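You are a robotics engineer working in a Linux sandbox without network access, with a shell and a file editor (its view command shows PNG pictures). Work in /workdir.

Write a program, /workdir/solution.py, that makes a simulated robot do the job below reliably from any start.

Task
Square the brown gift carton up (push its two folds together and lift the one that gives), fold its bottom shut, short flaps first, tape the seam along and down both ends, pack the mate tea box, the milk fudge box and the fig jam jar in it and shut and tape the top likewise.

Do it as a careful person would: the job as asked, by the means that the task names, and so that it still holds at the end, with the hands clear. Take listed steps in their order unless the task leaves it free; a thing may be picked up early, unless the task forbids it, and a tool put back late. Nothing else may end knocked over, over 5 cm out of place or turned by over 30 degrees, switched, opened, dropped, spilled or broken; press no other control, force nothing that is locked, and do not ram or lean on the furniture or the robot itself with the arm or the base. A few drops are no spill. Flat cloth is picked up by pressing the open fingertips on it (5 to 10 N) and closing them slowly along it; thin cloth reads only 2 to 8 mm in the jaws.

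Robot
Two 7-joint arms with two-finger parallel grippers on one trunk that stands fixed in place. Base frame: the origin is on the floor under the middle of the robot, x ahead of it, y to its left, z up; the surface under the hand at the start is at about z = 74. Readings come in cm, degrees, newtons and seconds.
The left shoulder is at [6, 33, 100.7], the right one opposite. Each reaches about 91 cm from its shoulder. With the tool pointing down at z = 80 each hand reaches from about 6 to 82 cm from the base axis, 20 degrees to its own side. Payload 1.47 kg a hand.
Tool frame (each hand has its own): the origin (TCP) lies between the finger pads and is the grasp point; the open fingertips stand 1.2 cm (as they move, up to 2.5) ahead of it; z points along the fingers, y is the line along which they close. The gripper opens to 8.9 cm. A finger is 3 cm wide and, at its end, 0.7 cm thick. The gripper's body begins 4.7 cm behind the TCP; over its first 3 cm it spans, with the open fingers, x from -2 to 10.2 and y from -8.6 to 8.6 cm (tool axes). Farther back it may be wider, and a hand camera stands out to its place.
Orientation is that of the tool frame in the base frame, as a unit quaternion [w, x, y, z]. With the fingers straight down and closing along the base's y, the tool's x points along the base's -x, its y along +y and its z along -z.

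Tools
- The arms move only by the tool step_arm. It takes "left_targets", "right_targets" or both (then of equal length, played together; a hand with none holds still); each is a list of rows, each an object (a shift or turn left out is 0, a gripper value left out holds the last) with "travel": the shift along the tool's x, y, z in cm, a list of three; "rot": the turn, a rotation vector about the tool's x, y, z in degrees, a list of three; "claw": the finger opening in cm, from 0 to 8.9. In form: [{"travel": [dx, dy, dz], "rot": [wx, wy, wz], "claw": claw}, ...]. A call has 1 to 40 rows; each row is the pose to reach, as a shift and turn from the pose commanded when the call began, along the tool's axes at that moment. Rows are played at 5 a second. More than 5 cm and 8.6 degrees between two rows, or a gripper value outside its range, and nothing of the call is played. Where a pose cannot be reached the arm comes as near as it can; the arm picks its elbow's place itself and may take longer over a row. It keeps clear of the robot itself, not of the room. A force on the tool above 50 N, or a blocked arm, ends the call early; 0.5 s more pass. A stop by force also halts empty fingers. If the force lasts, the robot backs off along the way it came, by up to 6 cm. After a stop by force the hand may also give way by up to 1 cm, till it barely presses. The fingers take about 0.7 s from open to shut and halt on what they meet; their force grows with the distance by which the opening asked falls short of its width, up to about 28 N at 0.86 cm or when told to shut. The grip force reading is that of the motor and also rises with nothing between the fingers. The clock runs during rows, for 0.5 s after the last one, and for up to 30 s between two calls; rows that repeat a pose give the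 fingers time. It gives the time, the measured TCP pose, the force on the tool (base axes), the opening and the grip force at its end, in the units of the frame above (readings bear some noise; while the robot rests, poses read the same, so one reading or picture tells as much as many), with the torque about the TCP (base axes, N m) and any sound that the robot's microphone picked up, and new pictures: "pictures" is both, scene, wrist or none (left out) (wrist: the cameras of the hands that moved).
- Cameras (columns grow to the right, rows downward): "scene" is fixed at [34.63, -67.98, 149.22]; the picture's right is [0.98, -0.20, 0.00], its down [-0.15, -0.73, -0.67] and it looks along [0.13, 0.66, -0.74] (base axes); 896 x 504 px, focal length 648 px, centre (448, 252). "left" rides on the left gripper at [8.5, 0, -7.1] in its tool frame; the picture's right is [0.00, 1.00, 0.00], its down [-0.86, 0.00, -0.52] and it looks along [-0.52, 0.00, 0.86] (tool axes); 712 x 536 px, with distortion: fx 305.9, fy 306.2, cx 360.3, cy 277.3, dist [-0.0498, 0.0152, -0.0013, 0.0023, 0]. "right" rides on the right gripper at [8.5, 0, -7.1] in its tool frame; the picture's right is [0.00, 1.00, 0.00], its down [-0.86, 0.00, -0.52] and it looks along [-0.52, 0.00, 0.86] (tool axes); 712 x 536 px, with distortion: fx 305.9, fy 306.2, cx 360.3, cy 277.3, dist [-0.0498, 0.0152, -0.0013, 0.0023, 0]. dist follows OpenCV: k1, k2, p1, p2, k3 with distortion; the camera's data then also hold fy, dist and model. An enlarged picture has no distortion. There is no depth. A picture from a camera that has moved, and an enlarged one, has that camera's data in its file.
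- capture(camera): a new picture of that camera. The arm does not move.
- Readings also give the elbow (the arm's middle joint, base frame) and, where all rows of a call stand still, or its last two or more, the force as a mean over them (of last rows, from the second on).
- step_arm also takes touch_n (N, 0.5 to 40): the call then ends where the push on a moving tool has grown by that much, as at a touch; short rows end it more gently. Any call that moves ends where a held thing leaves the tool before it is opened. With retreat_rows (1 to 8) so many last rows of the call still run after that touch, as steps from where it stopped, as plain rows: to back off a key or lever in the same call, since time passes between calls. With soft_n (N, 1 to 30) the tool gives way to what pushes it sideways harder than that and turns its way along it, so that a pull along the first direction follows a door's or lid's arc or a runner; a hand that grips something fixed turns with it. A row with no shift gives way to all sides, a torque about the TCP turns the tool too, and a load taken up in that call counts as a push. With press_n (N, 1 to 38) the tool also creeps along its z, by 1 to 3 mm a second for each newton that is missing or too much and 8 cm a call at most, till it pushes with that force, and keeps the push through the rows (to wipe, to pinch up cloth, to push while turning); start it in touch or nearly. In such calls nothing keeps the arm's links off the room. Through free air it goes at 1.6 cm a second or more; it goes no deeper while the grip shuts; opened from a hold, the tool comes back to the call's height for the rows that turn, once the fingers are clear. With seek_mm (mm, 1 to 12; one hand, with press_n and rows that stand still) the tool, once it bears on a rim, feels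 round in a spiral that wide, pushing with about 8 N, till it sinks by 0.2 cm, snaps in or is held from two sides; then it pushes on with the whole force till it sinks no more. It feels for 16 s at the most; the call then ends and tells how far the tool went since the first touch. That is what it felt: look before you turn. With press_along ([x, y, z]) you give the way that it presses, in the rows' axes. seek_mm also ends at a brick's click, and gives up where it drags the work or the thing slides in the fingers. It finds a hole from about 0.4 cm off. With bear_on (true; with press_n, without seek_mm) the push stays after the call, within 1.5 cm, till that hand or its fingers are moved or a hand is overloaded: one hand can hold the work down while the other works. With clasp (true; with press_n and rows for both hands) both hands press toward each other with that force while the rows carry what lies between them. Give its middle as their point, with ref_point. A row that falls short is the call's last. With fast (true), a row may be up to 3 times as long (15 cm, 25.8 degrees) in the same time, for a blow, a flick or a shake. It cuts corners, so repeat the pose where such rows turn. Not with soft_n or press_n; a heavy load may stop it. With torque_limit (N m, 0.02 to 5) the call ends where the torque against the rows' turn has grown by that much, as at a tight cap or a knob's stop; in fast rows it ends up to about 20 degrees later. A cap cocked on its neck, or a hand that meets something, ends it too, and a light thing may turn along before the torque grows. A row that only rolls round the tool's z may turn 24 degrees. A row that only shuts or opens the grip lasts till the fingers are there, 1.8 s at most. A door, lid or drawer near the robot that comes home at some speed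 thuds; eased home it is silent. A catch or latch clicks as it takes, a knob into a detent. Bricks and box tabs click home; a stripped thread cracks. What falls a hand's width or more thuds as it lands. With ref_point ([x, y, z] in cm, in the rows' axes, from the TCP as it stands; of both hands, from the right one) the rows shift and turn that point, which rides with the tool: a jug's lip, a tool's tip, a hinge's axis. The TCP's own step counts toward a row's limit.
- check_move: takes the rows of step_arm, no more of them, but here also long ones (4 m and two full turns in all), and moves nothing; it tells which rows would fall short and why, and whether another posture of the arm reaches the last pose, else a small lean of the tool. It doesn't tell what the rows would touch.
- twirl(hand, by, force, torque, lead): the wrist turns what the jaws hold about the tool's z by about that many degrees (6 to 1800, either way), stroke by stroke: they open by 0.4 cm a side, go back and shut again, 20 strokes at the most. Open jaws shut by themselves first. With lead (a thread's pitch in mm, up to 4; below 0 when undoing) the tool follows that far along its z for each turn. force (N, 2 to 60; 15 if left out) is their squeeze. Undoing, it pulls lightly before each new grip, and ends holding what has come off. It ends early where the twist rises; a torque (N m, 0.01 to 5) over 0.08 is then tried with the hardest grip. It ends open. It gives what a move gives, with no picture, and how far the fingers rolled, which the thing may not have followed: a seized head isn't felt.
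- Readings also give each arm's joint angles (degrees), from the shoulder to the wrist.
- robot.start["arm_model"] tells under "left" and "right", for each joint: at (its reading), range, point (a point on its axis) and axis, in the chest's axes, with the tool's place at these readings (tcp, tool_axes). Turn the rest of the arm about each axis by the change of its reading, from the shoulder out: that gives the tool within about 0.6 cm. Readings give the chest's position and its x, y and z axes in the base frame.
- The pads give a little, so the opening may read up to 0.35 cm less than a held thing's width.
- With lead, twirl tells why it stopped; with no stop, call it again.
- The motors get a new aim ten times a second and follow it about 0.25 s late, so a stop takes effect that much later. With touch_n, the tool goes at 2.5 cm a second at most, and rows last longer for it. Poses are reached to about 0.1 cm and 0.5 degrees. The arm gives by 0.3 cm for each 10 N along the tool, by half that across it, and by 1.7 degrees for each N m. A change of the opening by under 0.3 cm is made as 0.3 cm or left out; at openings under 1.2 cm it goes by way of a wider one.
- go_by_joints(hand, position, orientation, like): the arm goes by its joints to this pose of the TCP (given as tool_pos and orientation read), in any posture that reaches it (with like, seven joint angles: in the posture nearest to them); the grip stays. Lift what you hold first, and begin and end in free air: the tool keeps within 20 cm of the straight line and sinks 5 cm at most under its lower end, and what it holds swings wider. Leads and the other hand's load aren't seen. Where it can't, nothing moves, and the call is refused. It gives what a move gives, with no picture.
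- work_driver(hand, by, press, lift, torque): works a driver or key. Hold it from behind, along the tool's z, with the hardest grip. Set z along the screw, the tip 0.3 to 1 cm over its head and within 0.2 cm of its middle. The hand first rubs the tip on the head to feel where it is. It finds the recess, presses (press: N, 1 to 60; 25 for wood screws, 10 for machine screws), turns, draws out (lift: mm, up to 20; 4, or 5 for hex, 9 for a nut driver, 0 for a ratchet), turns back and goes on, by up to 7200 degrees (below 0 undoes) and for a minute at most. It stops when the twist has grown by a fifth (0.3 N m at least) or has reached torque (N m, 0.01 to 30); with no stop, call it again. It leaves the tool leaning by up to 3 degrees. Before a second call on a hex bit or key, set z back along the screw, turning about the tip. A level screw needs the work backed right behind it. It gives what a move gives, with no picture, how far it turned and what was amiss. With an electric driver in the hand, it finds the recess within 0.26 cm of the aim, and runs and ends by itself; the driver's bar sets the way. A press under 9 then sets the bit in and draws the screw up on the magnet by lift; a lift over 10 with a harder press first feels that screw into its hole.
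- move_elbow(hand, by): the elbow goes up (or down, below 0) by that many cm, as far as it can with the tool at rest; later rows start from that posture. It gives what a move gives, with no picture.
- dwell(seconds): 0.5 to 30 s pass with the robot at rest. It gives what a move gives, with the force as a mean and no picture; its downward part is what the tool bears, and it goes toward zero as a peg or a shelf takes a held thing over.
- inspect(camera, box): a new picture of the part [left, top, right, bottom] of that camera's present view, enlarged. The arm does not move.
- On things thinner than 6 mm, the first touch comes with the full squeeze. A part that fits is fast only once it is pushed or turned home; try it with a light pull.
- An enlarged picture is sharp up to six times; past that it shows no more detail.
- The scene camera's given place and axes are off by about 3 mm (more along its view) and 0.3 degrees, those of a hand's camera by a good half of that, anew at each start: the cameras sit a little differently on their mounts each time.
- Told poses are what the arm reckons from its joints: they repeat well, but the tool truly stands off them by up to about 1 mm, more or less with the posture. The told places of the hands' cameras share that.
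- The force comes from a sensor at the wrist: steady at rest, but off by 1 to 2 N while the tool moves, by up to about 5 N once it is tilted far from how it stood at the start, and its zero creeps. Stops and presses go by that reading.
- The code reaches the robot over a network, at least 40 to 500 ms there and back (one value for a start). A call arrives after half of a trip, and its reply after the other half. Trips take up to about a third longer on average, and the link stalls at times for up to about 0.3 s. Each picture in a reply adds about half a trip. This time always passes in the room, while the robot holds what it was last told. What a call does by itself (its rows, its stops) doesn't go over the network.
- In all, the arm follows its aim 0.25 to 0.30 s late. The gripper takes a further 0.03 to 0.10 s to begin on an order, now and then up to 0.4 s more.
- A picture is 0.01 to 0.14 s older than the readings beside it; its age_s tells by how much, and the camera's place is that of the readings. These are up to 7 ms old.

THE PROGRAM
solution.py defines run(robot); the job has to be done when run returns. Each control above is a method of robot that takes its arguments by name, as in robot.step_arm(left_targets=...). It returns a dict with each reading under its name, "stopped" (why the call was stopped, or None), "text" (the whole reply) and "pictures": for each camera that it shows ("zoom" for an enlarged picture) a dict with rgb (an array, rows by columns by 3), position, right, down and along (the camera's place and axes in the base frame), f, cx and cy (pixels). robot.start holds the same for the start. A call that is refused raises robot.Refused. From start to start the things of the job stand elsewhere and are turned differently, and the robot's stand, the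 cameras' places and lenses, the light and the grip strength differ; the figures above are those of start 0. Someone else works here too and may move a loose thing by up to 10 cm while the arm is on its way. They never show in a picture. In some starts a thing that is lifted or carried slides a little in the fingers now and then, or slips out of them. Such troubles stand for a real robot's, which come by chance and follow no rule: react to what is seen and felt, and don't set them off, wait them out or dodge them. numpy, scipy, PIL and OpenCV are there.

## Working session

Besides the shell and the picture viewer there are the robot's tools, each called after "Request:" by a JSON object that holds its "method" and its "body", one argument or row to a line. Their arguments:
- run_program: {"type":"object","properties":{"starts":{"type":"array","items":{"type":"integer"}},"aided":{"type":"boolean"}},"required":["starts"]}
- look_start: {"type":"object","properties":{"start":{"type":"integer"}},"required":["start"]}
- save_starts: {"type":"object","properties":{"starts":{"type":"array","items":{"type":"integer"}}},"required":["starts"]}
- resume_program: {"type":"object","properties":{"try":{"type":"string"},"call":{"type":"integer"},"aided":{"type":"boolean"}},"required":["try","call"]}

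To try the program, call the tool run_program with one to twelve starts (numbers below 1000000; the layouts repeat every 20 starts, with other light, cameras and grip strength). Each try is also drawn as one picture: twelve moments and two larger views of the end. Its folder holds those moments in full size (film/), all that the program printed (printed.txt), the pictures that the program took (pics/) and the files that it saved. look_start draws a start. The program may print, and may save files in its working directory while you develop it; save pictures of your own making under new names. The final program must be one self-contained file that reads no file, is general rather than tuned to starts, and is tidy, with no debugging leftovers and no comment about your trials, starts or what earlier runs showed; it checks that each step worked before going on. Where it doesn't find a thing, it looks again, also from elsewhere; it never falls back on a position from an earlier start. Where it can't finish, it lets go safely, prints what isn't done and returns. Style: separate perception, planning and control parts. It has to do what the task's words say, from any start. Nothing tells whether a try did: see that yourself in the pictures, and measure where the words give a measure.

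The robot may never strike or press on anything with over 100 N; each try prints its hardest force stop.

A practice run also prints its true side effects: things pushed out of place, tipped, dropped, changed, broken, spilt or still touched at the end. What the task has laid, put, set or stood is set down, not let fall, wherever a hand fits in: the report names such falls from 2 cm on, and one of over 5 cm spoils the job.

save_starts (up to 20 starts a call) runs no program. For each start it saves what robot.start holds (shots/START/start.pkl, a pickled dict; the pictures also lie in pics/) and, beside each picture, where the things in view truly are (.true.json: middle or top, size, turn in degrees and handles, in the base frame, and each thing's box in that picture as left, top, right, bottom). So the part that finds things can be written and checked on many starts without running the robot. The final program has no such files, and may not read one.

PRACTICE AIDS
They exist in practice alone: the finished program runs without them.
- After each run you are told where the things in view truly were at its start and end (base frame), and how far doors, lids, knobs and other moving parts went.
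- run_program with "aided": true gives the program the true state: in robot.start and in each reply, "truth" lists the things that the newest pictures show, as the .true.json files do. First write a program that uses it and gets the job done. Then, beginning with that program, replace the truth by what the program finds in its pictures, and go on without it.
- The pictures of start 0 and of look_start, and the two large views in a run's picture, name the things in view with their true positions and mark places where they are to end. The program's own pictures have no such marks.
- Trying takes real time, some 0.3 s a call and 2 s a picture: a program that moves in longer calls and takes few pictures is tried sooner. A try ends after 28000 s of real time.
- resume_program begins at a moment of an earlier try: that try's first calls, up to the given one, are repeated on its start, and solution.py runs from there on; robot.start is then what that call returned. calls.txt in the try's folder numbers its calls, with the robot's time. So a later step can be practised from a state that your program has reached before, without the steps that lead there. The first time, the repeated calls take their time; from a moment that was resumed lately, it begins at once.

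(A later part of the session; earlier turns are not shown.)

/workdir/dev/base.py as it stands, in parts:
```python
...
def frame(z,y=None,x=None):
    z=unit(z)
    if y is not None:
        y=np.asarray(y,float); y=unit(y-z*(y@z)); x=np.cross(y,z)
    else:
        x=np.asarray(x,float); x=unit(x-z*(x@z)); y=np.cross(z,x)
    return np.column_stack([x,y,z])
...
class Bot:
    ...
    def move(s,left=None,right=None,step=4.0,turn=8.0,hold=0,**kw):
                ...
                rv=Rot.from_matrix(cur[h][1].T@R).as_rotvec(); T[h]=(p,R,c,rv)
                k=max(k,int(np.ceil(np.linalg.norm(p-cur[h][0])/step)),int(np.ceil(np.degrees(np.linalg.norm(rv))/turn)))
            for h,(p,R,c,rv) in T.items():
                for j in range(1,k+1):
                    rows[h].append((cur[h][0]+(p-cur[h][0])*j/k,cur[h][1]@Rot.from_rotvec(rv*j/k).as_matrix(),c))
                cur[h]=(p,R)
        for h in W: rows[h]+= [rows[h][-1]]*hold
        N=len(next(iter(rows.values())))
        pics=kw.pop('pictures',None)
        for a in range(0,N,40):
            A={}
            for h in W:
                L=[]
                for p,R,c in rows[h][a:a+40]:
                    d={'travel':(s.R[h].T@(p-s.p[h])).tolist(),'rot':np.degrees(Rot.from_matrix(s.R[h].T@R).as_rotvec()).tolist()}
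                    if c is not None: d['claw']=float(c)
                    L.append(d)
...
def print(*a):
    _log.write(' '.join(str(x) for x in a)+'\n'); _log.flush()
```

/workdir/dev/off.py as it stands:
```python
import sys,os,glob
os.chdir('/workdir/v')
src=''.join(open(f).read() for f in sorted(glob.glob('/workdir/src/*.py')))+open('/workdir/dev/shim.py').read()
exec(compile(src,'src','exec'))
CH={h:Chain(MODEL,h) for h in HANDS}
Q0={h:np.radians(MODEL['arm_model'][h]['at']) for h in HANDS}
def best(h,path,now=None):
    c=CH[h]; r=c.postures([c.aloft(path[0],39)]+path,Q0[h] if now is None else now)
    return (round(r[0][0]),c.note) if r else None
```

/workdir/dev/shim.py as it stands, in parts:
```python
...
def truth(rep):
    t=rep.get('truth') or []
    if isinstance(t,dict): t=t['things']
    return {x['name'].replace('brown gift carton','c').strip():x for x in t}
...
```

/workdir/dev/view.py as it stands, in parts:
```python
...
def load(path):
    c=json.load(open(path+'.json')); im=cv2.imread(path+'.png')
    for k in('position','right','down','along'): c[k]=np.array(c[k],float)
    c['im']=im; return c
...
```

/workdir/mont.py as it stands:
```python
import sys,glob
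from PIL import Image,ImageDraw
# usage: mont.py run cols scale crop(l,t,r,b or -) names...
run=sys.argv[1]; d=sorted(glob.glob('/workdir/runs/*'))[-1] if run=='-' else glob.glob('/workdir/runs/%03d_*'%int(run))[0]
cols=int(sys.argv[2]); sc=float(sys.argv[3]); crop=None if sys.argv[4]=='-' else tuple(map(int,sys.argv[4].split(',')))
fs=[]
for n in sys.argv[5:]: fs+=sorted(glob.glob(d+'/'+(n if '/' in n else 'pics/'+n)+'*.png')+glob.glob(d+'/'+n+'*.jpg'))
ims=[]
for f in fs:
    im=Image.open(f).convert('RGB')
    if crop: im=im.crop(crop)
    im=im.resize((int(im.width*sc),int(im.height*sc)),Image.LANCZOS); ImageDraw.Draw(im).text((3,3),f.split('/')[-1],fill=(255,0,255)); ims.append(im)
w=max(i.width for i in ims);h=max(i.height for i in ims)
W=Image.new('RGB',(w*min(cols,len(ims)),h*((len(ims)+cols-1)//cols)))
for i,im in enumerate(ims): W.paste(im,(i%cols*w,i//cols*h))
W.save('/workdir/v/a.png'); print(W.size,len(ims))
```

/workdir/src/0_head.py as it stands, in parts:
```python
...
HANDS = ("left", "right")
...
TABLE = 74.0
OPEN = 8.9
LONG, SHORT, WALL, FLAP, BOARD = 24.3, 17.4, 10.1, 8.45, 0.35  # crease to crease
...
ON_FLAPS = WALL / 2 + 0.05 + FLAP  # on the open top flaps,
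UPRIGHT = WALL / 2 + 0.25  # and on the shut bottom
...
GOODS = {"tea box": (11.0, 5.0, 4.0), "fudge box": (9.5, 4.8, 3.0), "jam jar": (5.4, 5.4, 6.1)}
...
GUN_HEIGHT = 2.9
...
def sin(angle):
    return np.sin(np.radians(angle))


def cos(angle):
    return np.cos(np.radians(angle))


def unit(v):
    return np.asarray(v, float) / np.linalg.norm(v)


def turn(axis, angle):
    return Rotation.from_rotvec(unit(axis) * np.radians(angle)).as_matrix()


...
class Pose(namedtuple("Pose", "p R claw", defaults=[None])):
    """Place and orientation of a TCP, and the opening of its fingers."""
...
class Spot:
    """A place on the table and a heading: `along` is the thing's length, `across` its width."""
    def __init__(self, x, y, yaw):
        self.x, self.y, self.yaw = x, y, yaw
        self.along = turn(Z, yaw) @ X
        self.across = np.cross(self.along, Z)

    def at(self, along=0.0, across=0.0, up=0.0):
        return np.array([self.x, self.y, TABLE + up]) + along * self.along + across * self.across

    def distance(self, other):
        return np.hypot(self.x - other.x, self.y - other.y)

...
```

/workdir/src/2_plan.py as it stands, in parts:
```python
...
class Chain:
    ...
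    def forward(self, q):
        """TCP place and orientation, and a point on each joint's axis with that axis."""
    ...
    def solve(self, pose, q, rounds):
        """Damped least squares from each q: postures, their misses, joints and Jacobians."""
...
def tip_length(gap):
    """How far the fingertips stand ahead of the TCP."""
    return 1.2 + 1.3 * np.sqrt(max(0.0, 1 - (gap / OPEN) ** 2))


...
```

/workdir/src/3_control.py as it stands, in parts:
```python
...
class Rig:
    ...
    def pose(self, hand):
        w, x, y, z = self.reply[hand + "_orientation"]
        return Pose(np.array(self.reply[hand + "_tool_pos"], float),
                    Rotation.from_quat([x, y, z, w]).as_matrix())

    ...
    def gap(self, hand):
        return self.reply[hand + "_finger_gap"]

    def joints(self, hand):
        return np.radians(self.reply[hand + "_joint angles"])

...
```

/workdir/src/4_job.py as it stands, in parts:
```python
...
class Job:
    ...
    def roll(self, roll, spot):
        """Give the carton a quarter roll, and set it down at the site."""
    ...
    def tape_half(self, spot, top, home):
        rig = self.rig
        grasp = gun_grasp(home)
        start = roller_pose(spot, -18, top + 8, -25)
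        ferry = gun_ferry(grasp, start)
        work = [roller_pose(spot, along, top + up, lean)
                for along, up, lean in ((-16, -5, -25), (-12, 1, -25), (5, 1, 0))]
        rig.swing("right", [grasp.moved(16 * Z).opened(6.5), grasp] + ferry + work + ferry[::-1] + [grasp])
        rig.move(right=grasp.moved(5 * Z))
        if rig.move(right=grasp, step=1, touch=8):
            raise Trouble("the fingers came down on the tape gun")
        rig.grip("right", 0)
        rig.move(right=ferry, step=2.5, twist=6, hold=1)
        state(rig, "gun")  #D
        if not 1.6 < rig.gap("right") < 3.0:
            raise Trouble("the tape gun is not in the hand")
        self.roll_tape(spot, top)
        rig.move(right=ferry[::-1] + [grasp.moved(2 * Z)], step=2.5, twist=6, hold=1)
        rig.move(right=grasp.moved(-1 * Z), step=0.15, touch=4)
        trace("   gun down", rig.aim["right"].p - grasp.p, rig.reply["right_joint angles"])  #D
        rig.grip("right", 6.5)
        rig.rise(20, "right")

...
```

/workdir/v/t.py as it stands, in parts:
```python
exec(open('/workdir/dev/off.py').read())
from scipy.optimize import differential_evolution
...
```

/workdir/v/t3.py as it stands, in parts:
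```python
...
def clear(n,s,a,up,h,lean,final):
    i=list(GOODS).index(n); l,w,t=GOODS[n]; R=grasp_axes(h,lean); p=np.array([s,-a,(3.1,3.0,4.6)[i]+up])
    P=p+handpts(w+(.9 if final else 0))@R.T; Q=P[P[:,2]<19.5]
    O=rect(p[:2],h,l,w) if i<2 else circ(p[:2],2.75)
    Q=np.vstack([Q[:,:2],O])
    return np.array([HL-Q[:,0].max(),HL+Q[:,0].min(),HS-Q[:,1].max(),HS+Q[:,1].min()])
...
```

View /workdir/v/a.png

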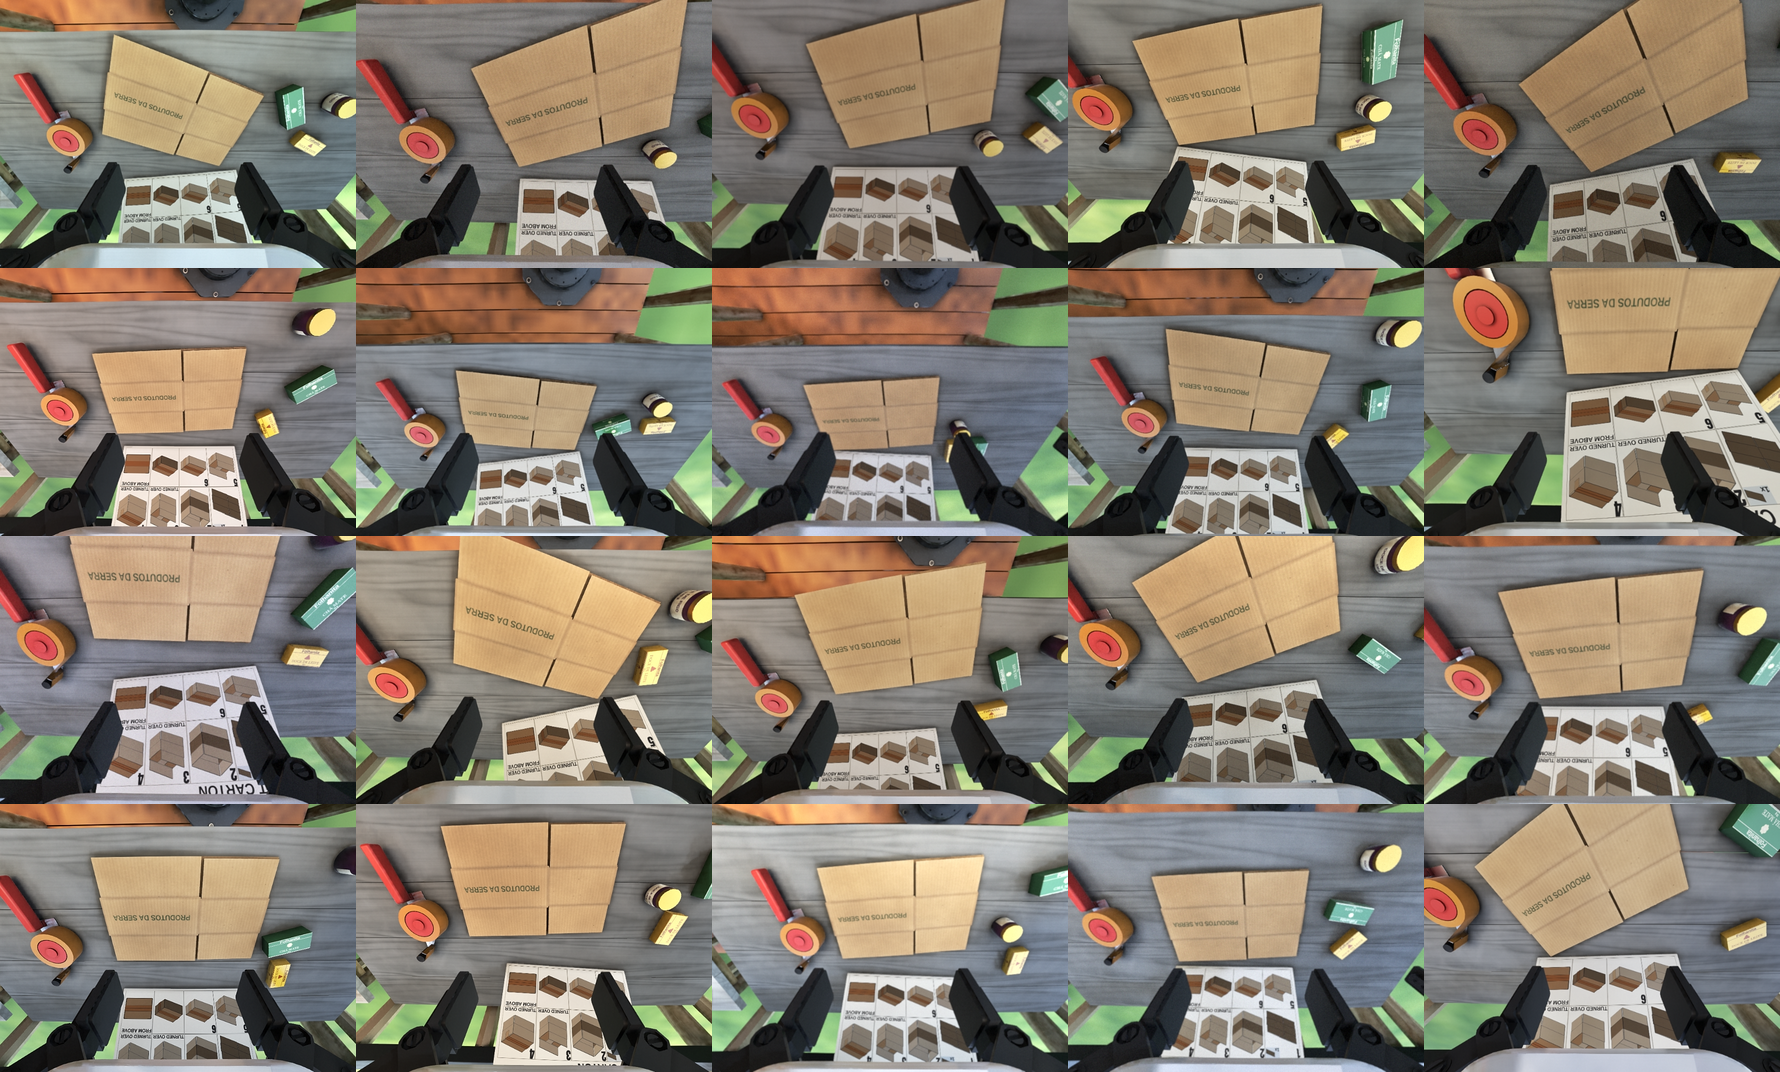

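```bash
cd /workdir
python3 mont.py 33 3 0.6 - $(ls runs/033_start0/pics | grep right.png | sed 's/.png//' | awk 'NR==8||NR==9||NR==17||NR==18||NR==22||NR==3'); ls runs/033_start0/pics | grep right.png | tr '\n' ' '; cat runs/033_start0/pics/*right.json | head -c 700; ls runs/033_start0/pics | head -8
```

```text
(1281, 642) 6
480_right.png 494_right.png 505_right.png 515_right.png 526_right.png 536_right.png 547_right.png 557_right.png 569_right.png 574_right.png 586_right.png 590_right.png 594_right.png 599_right.png 604_right.png 610_right.png 621_right.png 662_right.png 686_right.png 701_right.png 716_right.png 726_right.png 733_right.png {"position": [36.57, -17.99, 120.8], "right": [0.0067, 1.0, 0.0003], "down": [0.9698, -0.0066, 0.2442], "along": [0.2442, -0.0013, -0.9698], "f": 305.9, "cx": 360.3, "cy": 277.3, "fy": 306.2, "dist": [-0.0498, 0.0152, -0.0013, 0.0023, 0], "model": "radial", "age_s": 0.035}{"position": [27.55, -32.94, 125.14], "right": [0.0007, 1.0, 0.0015], "down": [0.8594, -0.0013, 0.5113], "along": [0.5113, 0.0009, -0.8594], "f": 305.9, "cx": 360.3, "cy": 277.3, "fy": 306.2, "dist": [-0.0498, 0.0152, -0.0013, 0.0023, 0], "model": "radial", "age_s": 0.028}{"position": [27.56, -32.94, 125.14], "right": [0.0007, 1.0, 0.0016], "down": [0.8595, -0.0014, 0.5112], "along": [0.5112, 0.001, -0.8594], "f": 305.9, "c480_right.json
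480_right.png
493_scene.json
493_scene.png
494_right.json
494_right.png
504_scene.json
504_scene.png
```

View /workdir/v/a.png

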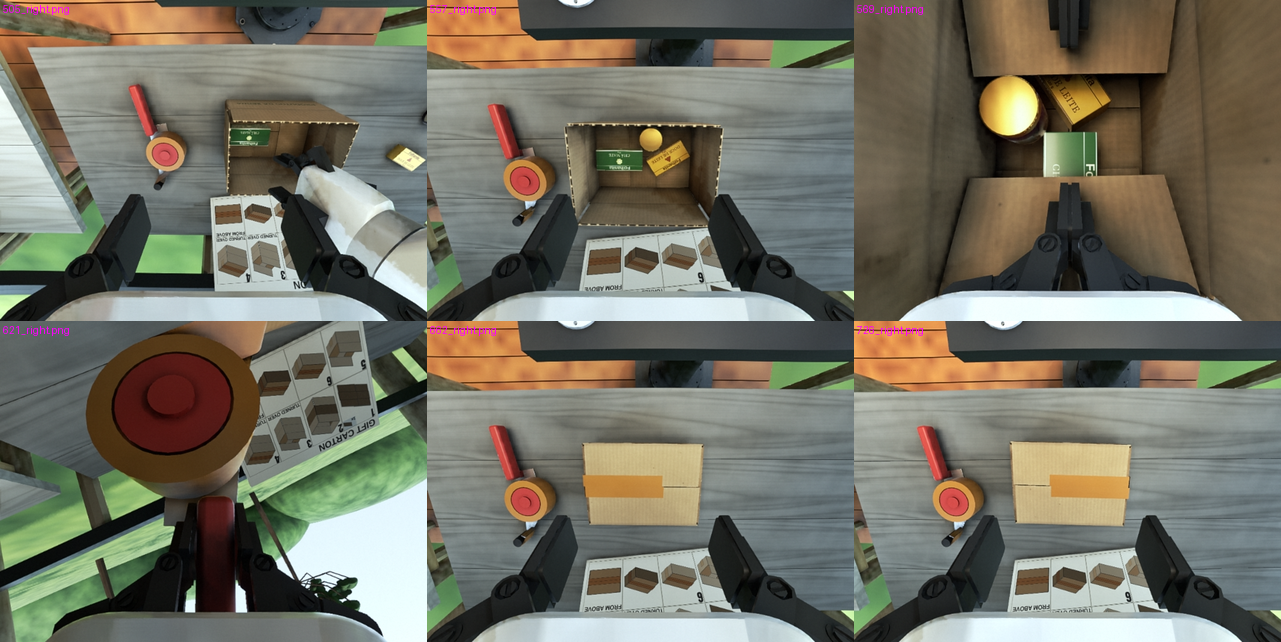

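```bash
cd /workdir; cat > src/1_see.py <<'E'

# ======================================================================================
# Perception
# ======================================================================================
# Ranges of hue (degrees), saturation and brightness, with the table's grey as 0, 0 and 1.
COLOURS = {
    "card": [(20, 46, 0.24, 0.9, 0.2, 9)],
    "red": [(340, 360, 0.4, 1, 0.3, 9), (0, 11, 0.4, 1, 0.3, 9)],
    "green": [(115, 185, 0.13, 1, 0.1, 9)],
    "yellow": [(37, 70, 0.2, 1, 0.5, 9)],
    "grey": [(0, 360, 0, 0.15, 0.3, 9)],
}


class View:
    """A hand camera's picture without its distortion, colour cast and the robot's own parts."""

    def __init__(self, picture, fingers, other_arm):
        K = np.array([[picture["f"], 0, picture["cx"]], [0, picture["fy"], picture["cy"]], [0, 0, 1]])
        self.focal = picture["f"]
        self.position = np.array(picture["position"], float)
        self.matrix = K @ np.array([picture["right"], picture["down"], picture["along"]])
        rgb = cv2.undistort(np.ascontiguousarray(picture["rgb"]), K, np.array(picture["dist"], float))
        rgb = cv2.GaussianBlur(rgb.astype(np.float32), (0, 0), 0.7)
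        self.clear = self._unhidden(rgb.shape[:2], fingers, other_arm)
        self.rgb = rgb / self._table_grey(rgb)
        self.hsv = cv2.cvtColor(self.rgb, cv2.COLOR_RGB2HSV)
        self._fields = {}

    def _unhidden(self, size, fingers, other_arm):
        hidden = np.zeros(size, np.uint8)
        hidden[478:] = 1
        for piece in fingers:
            cv2.fillConvexPoly(hidden, cv2.convexHull(self.project(piece).astype(np.int32)), 1)
        for centre, radius in other_arm:
            depth = self.matrix[2] @ (centre - self.position)
            if depth > radius:
                u, v = self.project(centre).astype(int)
                stretch = np.linalg.norm(centre - self.position) / depth
                cv2.circle(hidden, (u, v), int(radius * stretch * self.focal / depth), 1, -1)
        return cv2.dilate(hidden, np.ones((9, 9), np.uint8)) == 0

    def _table_grey(self, rgb):
        _, saturation, value = cv2.cvtColor(rgb, cv2.COLOR_RGB2HSV)[::4, ::4].transpose(2, 0, 1)
        plain = self.clear[::4, ::4] & (saturation < 0.22) & (value > 45) & (value < 215)
        return np.median(rgb[::4, ::4][plain], 0) if plain.sum() > 200 else np.float32(120)

    def project(self, points):
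        seen = (points - self.position) @ self.matrix.T
        return seen[..., :2] / np.maximum(seen[..., 2:], 1.0)

    def ground(self, pixel, up):
        """Where a pixel's ray is at a height over the table."""
        ray = np.linalg.solve(self.matrix, [pixel[0], pixel[1], 1])
        return self.position + ray * (TABLE + up - self.position[2]) / min(ray[2], -0.05)

    def mask(self, colour):
        return self.clear & np.any([cv2.inRange(self.hsv, np.float32(r[::2]), np.float32(r[1::2]))
                                    for r in COLOURS[colour]], 0)

    def field(self, colour, blur):
        """Per pixel, blurred: how much has that colour, and how much can be seen."""
        if (colour, blur) not in self._fields:
            layers = np.dstack([self.mask(colour), self.clear]).astype(np.float32)
            self._fields[colour, blur] = cv2.GaussianBlur(layers, (0, 0), blur, borderType=cv2.BORDER_CONSTANT)
        return self._fields[colour, blur]


def sample(image, pixels):
    """An image's values at pixels of any array shape; 0 outside."""
    flat = np.float32(pixels).reshape(1, -1, 2).clip(-9, 9999)
    values = cv2.remap(image, flat, None, cv2.INTER_LINEAR)
    return values.reshape(pixels.shape[:-1] + image.shape[2:])


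def finger_pieces(pose, gap):
    """Convex pieces that cover a hand's fingers."""
    elbow = np.interp(gap, [0, 5.5, OPEN], [5.2, 7.6, 8.8])
    outline = [[(0, tip_length(gap)), (0.9, tip_length(gap)), (0, -3), (1.9, -3)],
               [(0, -1.5), (1.7, -1.2), (4.2, -3.3), (elbow - gap / 2, -6.7), (-1, -5)]]
    return [pose.p + np.array([[x, side * (gap / 2 + y), z] for y, z in piece for x in (-1.6, 1.6)]) @ pose.R.T
            for piece in outline for side in (-1, 1)]


def arm_balls(pose, joints):
    """Balls that cover an arm, from its joints' places and its hand's pose."""
    corners = np.vstack([joints[[1, 3, 4, 6]], pose.p - 14 * pose.R[:, 2]])
    balls = [(a + (b - a) * k, 8) for a, b in zip(corners, corners[1:]) for k in np.linspace(0, 1, 8)]
    hand = [(0, 0, 0, 3.5), (0, 3.5, -1, 3), (0, -3.5, -1, 3), (0, 4, -6, 5), (0, -4, -6, 5),
            (0, 0, -10, 7), (9, 0, -8, 4), (6, 0, -12, 4)]
    return balls + [(pose.p + pose.R @ ball[:3], ball[3]) for ball in hand]
E
cat > dev/pics.py <<'E'
exec(open('/workdir/dev/off.py').read())
import json,pickle
from PIL import Image
def rep_pose(rep,h):
    w,x,y,z=rep[h+'_orientation']; return Pose(np.array(rep[h+'_tool_pos'],float),Rotation.from_quat([x,y,z,w]).as_matrix())
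def mkview(rep,h,pic=None):
    o='left' if h=='right' else 'right'
    J=CH[o].forward(np.radians([rep[o+'_joint angles']]))[2][0]
    return View(pic or rep['pictures'][h],finger_pieces(rep_pose(rep,h),rep[h+'_finger_gap']),arm_balls(rep_pose(rep,o),J))
def shot(s):
    d=pickle.load(open('/workdir/shots/%d/start.pkl'%s,'rb')); T={}
    for f in glob.glob('/workdir/shots/%d/**/*.true.json'%s,recursive=True):
        t=json.load(open(f)); T.update(truth({'truth':t}))
    return d,T
def fileview(path,gap=8.9):
    c=json.load(open(path+'.json')); c['rgb']=np.array(Image.open(path+'.png').convert('RGB'))
    C=np.column_stack([[0,1,0],unit([-.856,0,-.517]),unit([-.517,0,.856])]); R=np.column_stack([c['right'],c['down'],c['along']])@C.T
    return View(c,finger_pieces(Pose(c['position']-R@[8.5,0,-7.1],R),gap),[])
def tile(ims,cols,sc,out='/workdir/v/a.png'):
    ims=[cv2.resize(i,None,fx=sc,fy=sc,interpolation=cv2.INTER_AREA) for i in ims]; h=max(i.shape[0] for i in ims);w=max(i.shape[1] for i in ims)
    W=np.zeros((h*((len(ims)+cols-1)//cols),w*min(cols,len(ims)),3),np.uint8)
    for k,i in enumerate(ims): W[k//cols*h:k//cols*h+i.shape[0],k%cols*w:k%cols*w+i.shape[1]]=i
    Image.fromarray(W).save(out)
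def plain(v): return (v.rgb*115*np.where(v.clear,1,.45)[...,None]+np.where(v.clear,0,1)[...,None]*np.array([0,0,70])).clip(0,255).astype(np.uint8)
E
cat > v/t2.py <<'E'
exec(open('/workdir/dev/pics.py').read())
S={}
def add(k,v,P):
    uv=v.project(np.array(P)); ok=sample(v.clear.astype(np.float32),uv)>.99
    if ok.sum()>3: S.setdefault(k,[]).append(np.median(sample(v.hsv,uv)[ok],0))
def grid(sp,l,w,up): return [sp.at(a,b,up) for a in np.linspace(-l/2,l/2,9) for b in np.linspace(-w/2,w/2,7)]
for s in range(20):
    d,T=shot(s)
    for h in HANDS:
        v=mkview(d,h); c=T['c']; f=Spot(*c['centre'][:2],c['yaw']+180); f=Spot(*f.at(-8.6)[:2],f.yaw)
        if h=='right': add('flat',v,grid(f,36,22,1))
        for k,n in(('mate tea box','tea box'),('milk fudge box','fudge box'),('fig jam jar','jam jar')):
            if k in T and h=='left':
                sp=Spot(*T[k]['centre'][:2],T[k]['yaw']); l,w,t=GOODS[n]; r=.6 if n=='jam jar' else .9
                add(n,v,grid(sp,l*r,w*r,t))
                for nn,hl,e,L in((sp.along,l,sp.across,w),(-sp.along,l,sp.across,w),(sp.across,w,sp.along,l),(-sp.across,w,sp.along,l)):
                    p=sp.at(up=t/2)+nn*hl/2
                    if unit(v.position-p)@nn>.3 and n!='jam jar': add(n+' side',v,[p+e*a*L*.4+Z*b*t*.3 for a in(-1,-.5,0,.5,1) for b in(-1,0,1)])
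        m=v.clear&(v.hsv[...,0]<40)&(v.hsv[...,1]>.45); m[60:]=0
        if m.sum()>15000 and s in(5,6,7,8,12): S.setdefault('floor',[]).extend(np.percentile(v.hsv[m],[10,50,90],0))
for f,top,x in(('031_start0/pics/396_right',18.65,46.4),('033_start0/pics/662_right',10.4,46.2)):
    v=fileview('/workdir/runs/'+f); sp=Spot(x,-22,90); add('tape',v,grid(sp,10,3,top)); add('card top',v,grid(Spot(x+5,-22,90),10,3,top))
for k,a in S.items(): print('%-15s'%k,len(a),*[np.percentile(np.array(a)[:,i],[0,10,50,90,100]).round(2) for i in range(3)])
ims=[]
for s,h in((1,'left'),(7,'left'),(12,'right'),(16,'left'),(10,'left'),(17,'left')):
    d,T=shot(s); ims.append(plain(mkview(d,h)))
tile(ims,3,.7)
E
python3 v/t2.py
```

```text
tea box         20 [ 85.91 106.33 124.31 142.65 143.84] [0.2  0.25 0.31 0.42 0.43] [1.13 1.16 1.42 1.52 1.53]
fudge box       20 [41.58 41.71 43.5  47.47 50.57] [0.33 0.35 0.44 0.64 0.65] [1.78 1.86 2.06 2.34 2.43]
fudge box side  19 [34.43 35.35 38.12 41.43 43.13] [0.55 0.6  0.68 0.72 0.73] [0.88 0.95 1.07 1.23 1.45]
jam jar         20 [33.47 39.01 42.89 50.48 61.71] [0.24 0.4  0.59 0.64 0.69] [1.51 1.68 2.01 2.31 2.67]
flat            20 [31.11 31.95 33.1  35.34 36.48] [0.34 0.36 0.38 0.41 0.41] [1.39 1.47 1.58 1.72 1.81]
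tea box side    7 [101.33 111.81 126.52 130.73 134.4 ] [0.22 0.24 0.38 0.45 0.46] [0.33 0.41 0.58 0.74 0.84]
floor           21 [18.53 19.17 20.74 24.31 27.88] [0.48 0.49 0.59 0.65 0.68] [0.79 0.86 1.41 1.66 1.82]
tape            2 [30.23 30.23 30.23 30.24 30.24] [0.7 0.7 0.7 0.7 0.7] [1.61 1.62 1.65 1.68 1.69]
card top        2 [33.6  33.65 33.82 33.99 34.03] [0.35 0.35 0.36 0.37 0.37] [1.51 1.52 1.56 1.6  1.61]
```

View /workdir/v/a.png

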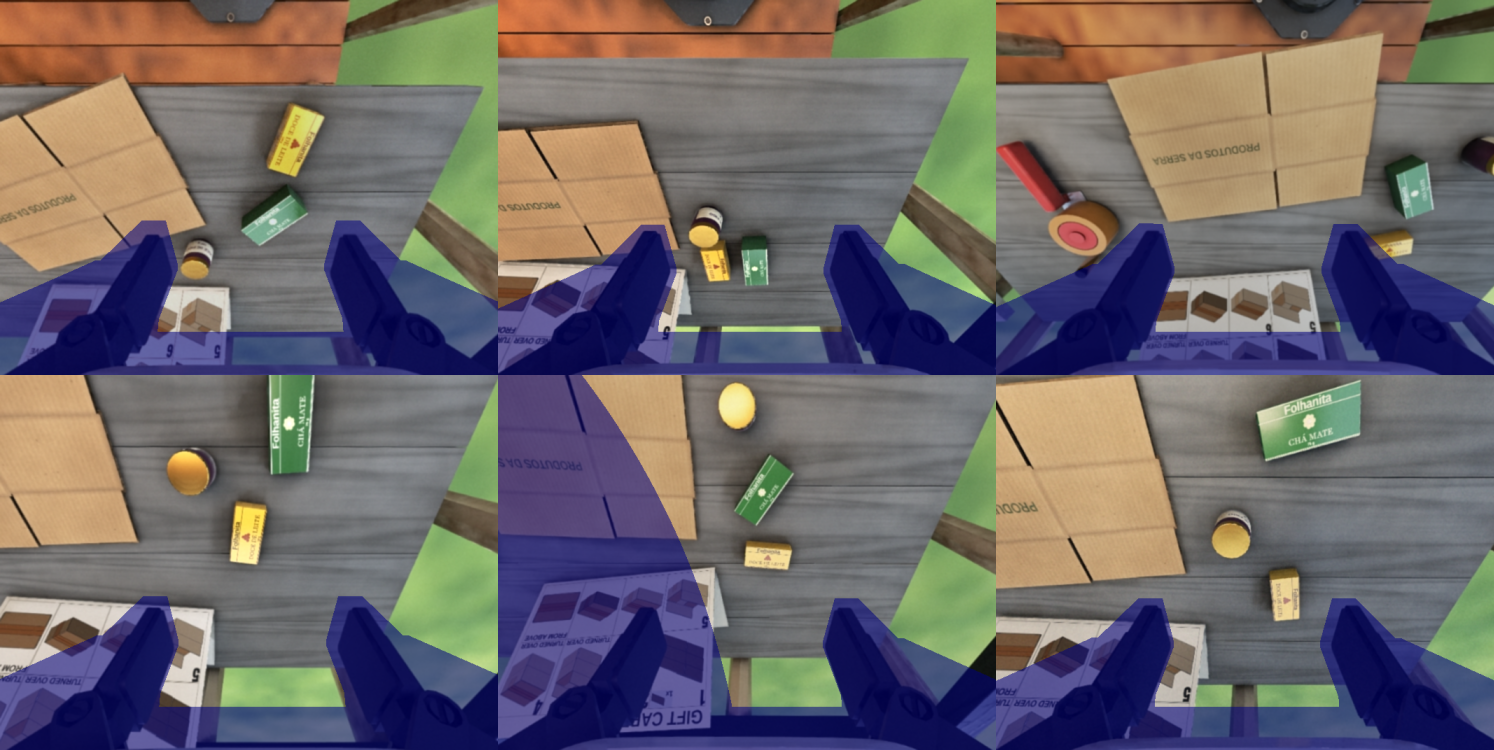

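```bash
cd /workdir; python3 - <<'E'
s=open('src/1_see.py').read()
i=s.index('COLOURS = {'); j=s.index('class View')
s=s[:i]+'''COLOURS = {
    "card": [(26, 44, 0.24, 0.85, 0.15, 9)],
    "tape": [(22, 40, 0.58, 1, 0.4, 9)],
    "red": [(335, 360, 0.35, 1, 0.25, 9), (0, 12, 0.35, 1, 0.25, 9)],
    "green": [(75, 185, 0.13, 1, 0.12, 9)],
    "yellow": [(38, 70, 0.18, 1, 1.1, 9), (32.5, 70, 0.5, 1, 0.75, 9)],
    "any": [(0, 360, 0.24, 1, 0.3, 9)],
}


'''+s[j:]
s=s.replace("(0, -1.5), (1.7, -1.2), (4.2, -3.3), (elbow - gap / 2, -6.7), (-1, -5)","(0, -1.5), (1.7, -1.5), (3.2, -3.6), (elbow - gap / 2, -6.7), (-1, -5)")
s=s.replace("if depth > radius:","if depth > 2 * radius:")
s+='''

def block(along, left, up):
    return np.array([[a, b, c] for a in along for b in left for c in up], float)


def box(length, width, height):
    return block((-length / 2, length / 2), (-width / 2, width / 2), (0, height))


def disc(radius, *heights):
    return np.array([[radius * cos(a), radius * sin(a), z] for a in range(0, 360, 20) for z in heights])


def tube(angle):
    """The carton lying on a long wall, with its end walls risen to an angle."""
    low = block((-LONG / 2 - 0.2, LONG / 2 + 0.2), (-DEPTH / 2, DEPTH / 2), (0,))
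    return np.vstack([low, low + [-SHORT * cos(angle), 0, SHORT * sin(angle) + BOARD]])


# A thing as the cameras see it: its colour, and its convex parts in its own axes.
Shape = namedtuple("Shape", "colour parts")
FLAT = Shape("card", [box(41.2, DEPTH, 1.0)])
TUBE = Shape("card", [tube(88)])
STANDING = Shape("card", [box(LONG + BOARD, SHORT + BOARD, DEPTH + 0.1)])
LOW_OPEN = HIGH_SHUT = Shape("card", [box(LONG + BOARD, SHORT + BOARD, 18.8)])
ON_ITS_SIDE = Shape("card", [block((-LONG / 2 - 0.2, LONG / 2 + 0.2), (-UPRIGHT, ON_FLAPS), (0, 2 * LYING))])
LOW_SHUT = Shape("card", [box(LONG + BOARD, SHORT + BOARD, 2 * UPRIGHT)])
GUN = Shape("red", [disc(3.5, GUN_HEIGHT + 2.45), block((-18.8, -5.8), (-3.8, -1.6), (1.4, 4.4))])
LOOKS = {"tea box": Shape("green", [box(*GOODS["tea box"])]),
         "fudge box": Shape("yellow", [box(*GOODS["fudge box"])]),
         "jam jar": Shape("yellow", [disc(2.6, 5.2, 6.1)])}


def outline_contrast(view, colour, points, reach):
    """How well a convex body's outline parts a colour from the rest, and how much of it shows."""
    corners = cv2.convexHull(np.float32(view.project(points)))[:, 0]
    edges = np.roll(corners, -1, 0) - corners
    lengths = np.hypot(*edges.T) + 1e-6
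    run = np.r_[0, np.cumsum(lengths)]
    at = (np.arange(72) + 0.5) / 72 * run[-1]
    index = np.searchsorted(run, at) - 1
    forward = edges[index] / lengths[index, None]
    pixels = corners[index] + forward * (at - run[index])[:, None]
    outward = reach * forward[:, ::-1] * [1, -1]
    inner, outer = sample(view.field(colour, 0.6 * reach), np.array([pixels - outward, pixels + outward]))
    return np.array([inner[:, 0] @ outer[:, 1] - outer[:, 0] @ inner[:, 1], inner[:, 1] @ outer[:, 1]]) / 72


def match(views, colour, parts, reach=2.5):
    """The contrast of the parts' outlines in all views, from 0 to 1 where they fit."""
    contrast, seen = np.mean([outline_contrast(view, colour, part, reach)
                              for view in views for part in parts], 0)
    return contrast / (0.9 * max(seen, 0.25) + 0.1)


def fit(views, colour, parts_at, guess, steps, reaches):
    """Vary the numbers that place some parts till their outlines fit: the numbers, the match."""
    for reach in reaches:
        simplex = guess + np.vstack([0 * steps, np.diag(steps * reach / 4)])
        result = minimize(lambda x: -match(views, colour, parts_at(x), reach), guess, method="Nelder-Mead",
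                          options={"initial_simplex": simplex, "xatol": 0.01 * reach, "fatol": 1, "maxfev": 250})
        guess = result.x
    return guess, -result.fun


def refine(views, shape, spot, reaches=(6, 2.5)):
    """The place near a spot where a shape fits best, and how well."""
    best, score = fit(views, shape.colour, lambda x: Spot(*x).place(shape.parts),
                      np.array([spot.x, spot.y, spot.yaw]), np.array([1.0, 1.0, 5.0]), reaches)
    return Spot(*best), score


def search(views, shape, yaws, allowed):
    """Try a shape on every patch of its colour: the best place that is allowed, and its match."""
    middle = shape.parts[0].mean(0)
    size = np.ptp(shape.parts[0][:, :2], axis=0).prod()
    reach = float(np.clip(np.sqrt(size) * 0.7, 5, 14))
    trials = []
    for view in views:
        patches = (view.field(shape.colour, 2.0)[..., 0] > 0.5).astype(np.uint8)
        _, _, stats, centres = cv2.connectedComponentsWithStats(patches)
        for pixels, centre in zip(stats[1:, cv2.CC_STAT_AREA], centres[1:]):
            point = view.ground(centre, middle[2])
            area = pixels * (np.linalg.norm(point - view.position) / view.focal) ** 2
            if 0.3 * size < area < 6 * size and allowed(Spot(*point[:2], 0)):
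                trials += [Spot(*point[:2], yaw) for yaw in yaws]
    trials.sort(key=lambda spot: -match(views, shape.colour, spot.place(shape.parts), reach))
    found = [refine(views, shape, spot, (reach, 0.5 * reach, 2.5)) for spot in trials[:6]]
    return max((one for one in found if allowed(one[0])), key=lambda one: one[1], default=(None, 0))


def share(views, colour, points):
    """The share of some points that has a colour, of those that can be seen."""
    coloured, seen = np.sum([sample(view.field(colour, 0.7), view.project(points)).sum(0) for view in views], 0)
    return coloured / max(seen, 0.25 * len(points))


def free_room(views, flat):
    """Bounds of the bare table round the flat carton: near and far x, right and left y."""
    x, y = np.meshgrid(np.arange(18, 85, 0.5), np.arange(-65, 25, 0.5), indexing="ij")
    points = np.dstack([x, y, np.full(x.shape, TABLE)])
    layers = np.array([sample(view.field("any", 1.5), view.project(points)) for view in views])
    seen = layers[..., 1] > 0.9
    offset = points - flat.at()
    carton = (np.abs(offset @ flat.along) < 22.5) & (np.abs(offset @ flat.across) < DEPTH / 2 + 2)
    known = seen.any(0) & ~carton
    taken = known & ((layers[..., 0] > 0.5) | ~seen).all(0)
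    floor = taken.sum(1) > 0.5 * np.maximum(known.sum(1), 20)
    near = x[floor & (x[:, 0] < flat.x), 0].max(initial=18)
    taken &= x > near + 2
    far = x[taken & (x > flat.x) & (np.abs(y - SITE.y) < 14)].min(initial=85) - 3
    beside = taken & (np.abs(x - np.clip(SITE.x, near + 10, far - 17)) < 14)
    return near, far, y[beside & (y < flat.y)].max(initial=-65), y[beside & (y > flat.y)].min(initial=25)


class Eyes:
    def __init__(self, robot): self.robot=robot
'''
open('src/1_see.py','w').write(s)
s=open('src/0_head.py').read()
s=s.replace('''LYING =''','''DEPTH = WALL + 2 * FLAP
LYING =''',1)
s=s.replace('''    def distance(self''','''    def place(self, parts):
        """Points given along, to the left and up, in the base frame."""
        return [self.at() + part @ np.array([self.along, -self.across, Z]) for part in parts]

    def distance(self''')
s=s.replace("self.along = turn(Z, yaw) @ X\n        self.across = np.cross(self.along, Z)","self.along = np.array([cos(yaw), sin(yaw), 0])\n        self.across = np.array([sin(yaw), -cos(yaw), 0])")
s=s.rstrip()+'''


SITE = Spot(46, -18, 90)  # where both arms work on the carton best
'''
open('src/0_head.py','w').write(s)
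E
cat >> dev/pics.py <<'E'
def draw(im,v,parts,col=(255,0,255)):
    for p in parts: cv2.polylines(im,[(cv2.convexHull(np.float32(v.project(p)))*16).astype(np.int32)],True,col,1,cv2.LINE_AA,4)
    return im
def err(sp,t,mod=180):
    if sp is None: return 'NONE'
    return '%5.2f %5.2f %5.1f'%(sp.x-t.x,sp.y-t.y,(sp.yaw-t.yaw+mod/2)%mod-mod/2)
NAMES={'tea box':'mate tea box','fudge box':'milk fudge box','jam jar':'fig jam jar'}
E
cat > v/t2.py <<'E'
exec(open('/workdir/dev/pics.py').read())
import time
t0=time.time()
for s in range(20):
    d,T=shot(s); V=[mkview(d,h) for h in HANDS]
    c=T['c']; f=Spot(*c['centre'][:2],c['yaw']+180); f=Spot(*f.at(-8.6)[:2],f.yaw)
    sp,q=search(V,FLAT,range(45,140,15),lambda p:20<p.x<75 and -45<p.y<5); o='%2d flat %s %.2f'%(s,err(sp,f),q)
    o+=' %s'%np.round(free_room(V,sp))
    for n,k in NAMES.items():
        sp,q=search(V[:1],LOOKS[n],range(0,180,30) if n!='jam jar' else [0],lambda p:15<p.x<85 and -15<p.y<45)
        o+=' |%s %.2f'%(err(sp,Spot(*T[k]['centre'][:2],T[k]['yaw']),180 if n!='jam jar' else .001),q)
    sp,q=search(V[1:],GUN,range(0,360,20),lambda p:25<p.x<80 and -75<p.y<-30); o+=' | %s %.2f'%(sp,q)
    print(o)
print(time.time()-t0)
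E
python3 v/t2.py
```

```text
 0 flat -0.23 -0.07   0.5 0.66 [ 24.  72. -42.  13.] |-0.20  0.01  -0.2 0.83 |-0.20 -0.15  -0.9 0.83 |-0.14 -0.07   0.0 0.87 | (51.08 -46.77 9.7) 0.81
 1 flat -0.20 -0.13  -1.2 0.49 [ 40.  74. -58.   8.] | 0.37 -0.04   0.6 0.82 | 0.49  0.10  -0.1 0.74 | 0.80 -0.22  -0.0 0.65 | (66.41 -62.01 196.1) 0.52
 2 flat  0.43  0.06   0.6 0.51 [ 18.  68. -52.   2.] | 0.20  0.17  -0.2 0.77 | 0.51  0.26  -0.0 0.81 | 0.61 -0.05   0.0 0.84 | (46.26 -57.29 9.7) 0.72
 3 flat  0.08 -0.13   1.2 0.56 [ 18.  66. -52.   6.] | 0.07  0.25  -0.4 0.77 | 0.26  0.02  -0.2 0.81 | 0.14  0.12   0.0 0.88 | (46.07 -57.01 9.5) 0.69
 4 flat -0.55 -0.06  -0.8 0.56 [ 24.  70. -52.   1.] |-0.42  0.01   0.2 0.70 |-0.05 -0.14   1.1 0.81 | 0.03  0.07   0.0 0.86 | (50.99 -57.40 9.5) 0.64
 5 flat -0.25  0.01   0.3 0.69 [ 29.  78. -52.   6.] |-0.19  0.18  -0.4 0.81 | 0.14  0.11  -0.0 0.87 |-0.15  0.13  -0.0 0.88 | (56.09 -57.08 9.6) 0.79
 6 flat -0.30 -0.08   0.6 0.72 [ 34.  78. -48.   7.] |-0.47  0.14  -0.4 0.73 |-0.07  0.34   0.5 0.82 | 6.73  2.08   0.0 0.35 | (61.14 -52.32 9.8) 0.80
 7 flat -0.37 -0.15   0.2 0.60 [ 34.  70. -52.  25.] |-0.62 -0.15  -0.6 0.80 |-0.45 -0.16   0.2 0.63 | 4.04  1.18  -0.0 0.36 | (60.99 -57.21 9.3) 0.82
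 8 flat -0.19 -0.37  -0.2 0.61 [ 30.  75. -52.   8.] |-0.02  0.03   0.6 0.83 | 0.28 -0.44   0.6 0.82 | 0.05 -0.19   0.0 0.88 | (56.57 -57.92 9.3) 0.73
 9 flat  0.27 -0.23   1.1 0.56 [ 44.  60. -47.   8.] |-0.31 -0.08  -0.4 0.70 |-0.05 -0.07  -0.3 0.85 |-0.47 -0.01  -0.0 0.88 | (46.08 -52.22 -4.0) 0.52
10 flat  0.12 -0.22   0.3 0.70 [ 18.  56. -47.   6.] |-0.06 -0.18  -0.2 0.82 | 0.01 -0.14  -0.6 0.87 | 0.00 -0.19  -0.0 0.89 | (46.25 -52.20 9.6) 0.70
11 flat -0.27 -0.06   1.3 0.51 [ 29.  73. -47.   9.] |-0.15 -0.17   0.5 0.81 | 0.16 -0.27   0.9 0.86 |-0.07 -0.25  -0.0 0.66 | (55.81 -51.71 10.0) 0.74
12 flat -0.11  0.03  -0.5 0.64 [ 34.  82. -52.   4.] | 0.04  0.00   0.2 0.77 | 0.21 -0.12   0.7 0.87 | 0.15  0.04  -0.0 0.88 | (61.34 -56.84 9.5) 0.80
13 flat -0.21 -0.06  -0.1 0.61 [ 18.  61. -47.  10.] |-0.39 -0.13   0.4 0.78 |-0.27  0.10   0.2 0.77 |-0.47 -0.26   0.0 0.73 | (46.10 -51.81 9.5) 0.72
14 flat -0.38 -0.27  -0.9 0.61 [ 30.  62. -42.  12.] |-0.08 -0.28   0.2 0.84 | 0.47 -0.16  -0.4 0.86 | 0.02 -0.23   0.0 0.79 | (56.39 -47.49 9.2) 0.67
15 flat -0.29 -0.32  -0.0 0.67 [ 30.  79. -48.   6.] |-0.32 -0.06   0.8 0.82 |-0.14 -0.05  -1.0 0.85 |-0.04 -0.09  -0.0 0.72 | (56.26 -52.50 9.7) 0.72
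16 flat -0.01 -0.20  -0.6 0.62 [ 18.  66. -52.   4.] | 0.11  0.08  -0.4 0.78 | 0.01  0.08   0.3 0.85 |-0.03  0.08  -0.0 0.77 | (46.40 -57.44 9.4) 0.76
17 flat -0.53 -0.30  -0.2 0.57 [ 24.  72. -48.   6.] |-0.26  0.21   0.6 0.69 | 0.21  0.45   0.7 0.75 | 0.04  0.14   0.0 0.85 | (50.98 -52.47 9.6) 0.77
18 flat -0.27 -0.31   0.1 0.60 [ 20.  66. -52.   7.] |-0.05 -0.17  -0.1 0.79 | 0.05 -0.14  -0.3 0.82 |22.09  1.49  -0.0 0.26 | (46.09 -57.26 9.0) 0.74
19 flat -0.02 -0.07  -0.4 0.60 [ 18.  66. -42.  14.] | 0.18 -0.26  -0.3 0.59 | 0.10 -0.35  -0.5 0.82 | 0.17 -0.20  -0.0 0.84 | (46.45 -46.56 64.3) 0.70
16.18657922744751
```

```bash
cd /workdir; cat > v/t2.py <<'E'
exec(open('/workdir/dev/pics.py').read())
ims=[];A=[];G=[];J=[]
for s in range(20):
    d,T=shot(s); V=[mkview(d,h) for h in HANDS]
    c=T['c']; f=Spot(*c['centre'][:2],c['yaw']+180); f=Spot(*f.at(-8.6)[:2],f.yaw)
    x,q=fit(V[1:],'card',lambda x:Spot(*x[:3]).place([box(x[3],x[4],1.)]),np.array([f.x,f.y,f.yaw,41,27.]),np.array([1,1,3,1,1.]),(4,2.5,2.5)); A.append([*(x[:3]-[f.x,f.y,f.yaw]),*x[3:],q])
    sp,q=search(V[1:],GUN,[10],lambda p:25<p.x<80 and -75<p.y<-30)
    if q>.6:
        x,q=fit(V[1:],'red',lambda x:Spot(x[0],x[1],10).place([disc(x[2],5.35),block((x[3],x[4]),(x[5],x[6]),(1.4,4.4))]),np.array([sp.x,sp.y,3.5,-18.8,-5.8,-3.8,-1.6]),np.ones(7)*.5,(4,2.5,2.5,2.5)); G.append([*x[2:],q])
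    t=T['fig jam jar']['centre']
    x,q=fit(V[:1],'yellow',lambda x:Spot(x[0],x[1],10).place([disc(x[2],x[3],6.1)]),np.array([*t[:2],2.6,5.2]),np.ones(4)*.5,(4,2.5,2.5))
    if q>.7: J.append([*x[2:],q])
    if s in(1,9,19):
        v=V[1]; im=plain(v); im[v.mask('red')]=(255,0,0); im[v.mask('card')]//=2; draw(im,v,f.place(FLAT.parts)); draw(im,v,sp.place(GUN.parts),(0,255,255)); ims.append(im)
    if s in(6,7,18):
        v=V[0]; im=plain(v); im[v.mask('yellow')]=(255,255,0); draw(im,v,Spot(*t[:2],0).place(LOOKS['jam jar'].parts)); ims.append(im)
for a in(A,G,J): print(len(a),np.median(a,0),np.std(a,0))
tile(ims,3,.75)
E
python3 v/t2.py
```

```text
20 [-0.02 -0.2   0.2  41.06 27.59  0.74] [0.23 0.15 0.47 0.25 0.31 0.04]
19 [  3.69 -18.82  -6.07  -3.66  -1.53   0.85] [0.05 0.39 0.24 0.07 0.09 0.03]
17 [2.6  5.78 0.88] [0.04 0.23 0.05]
```

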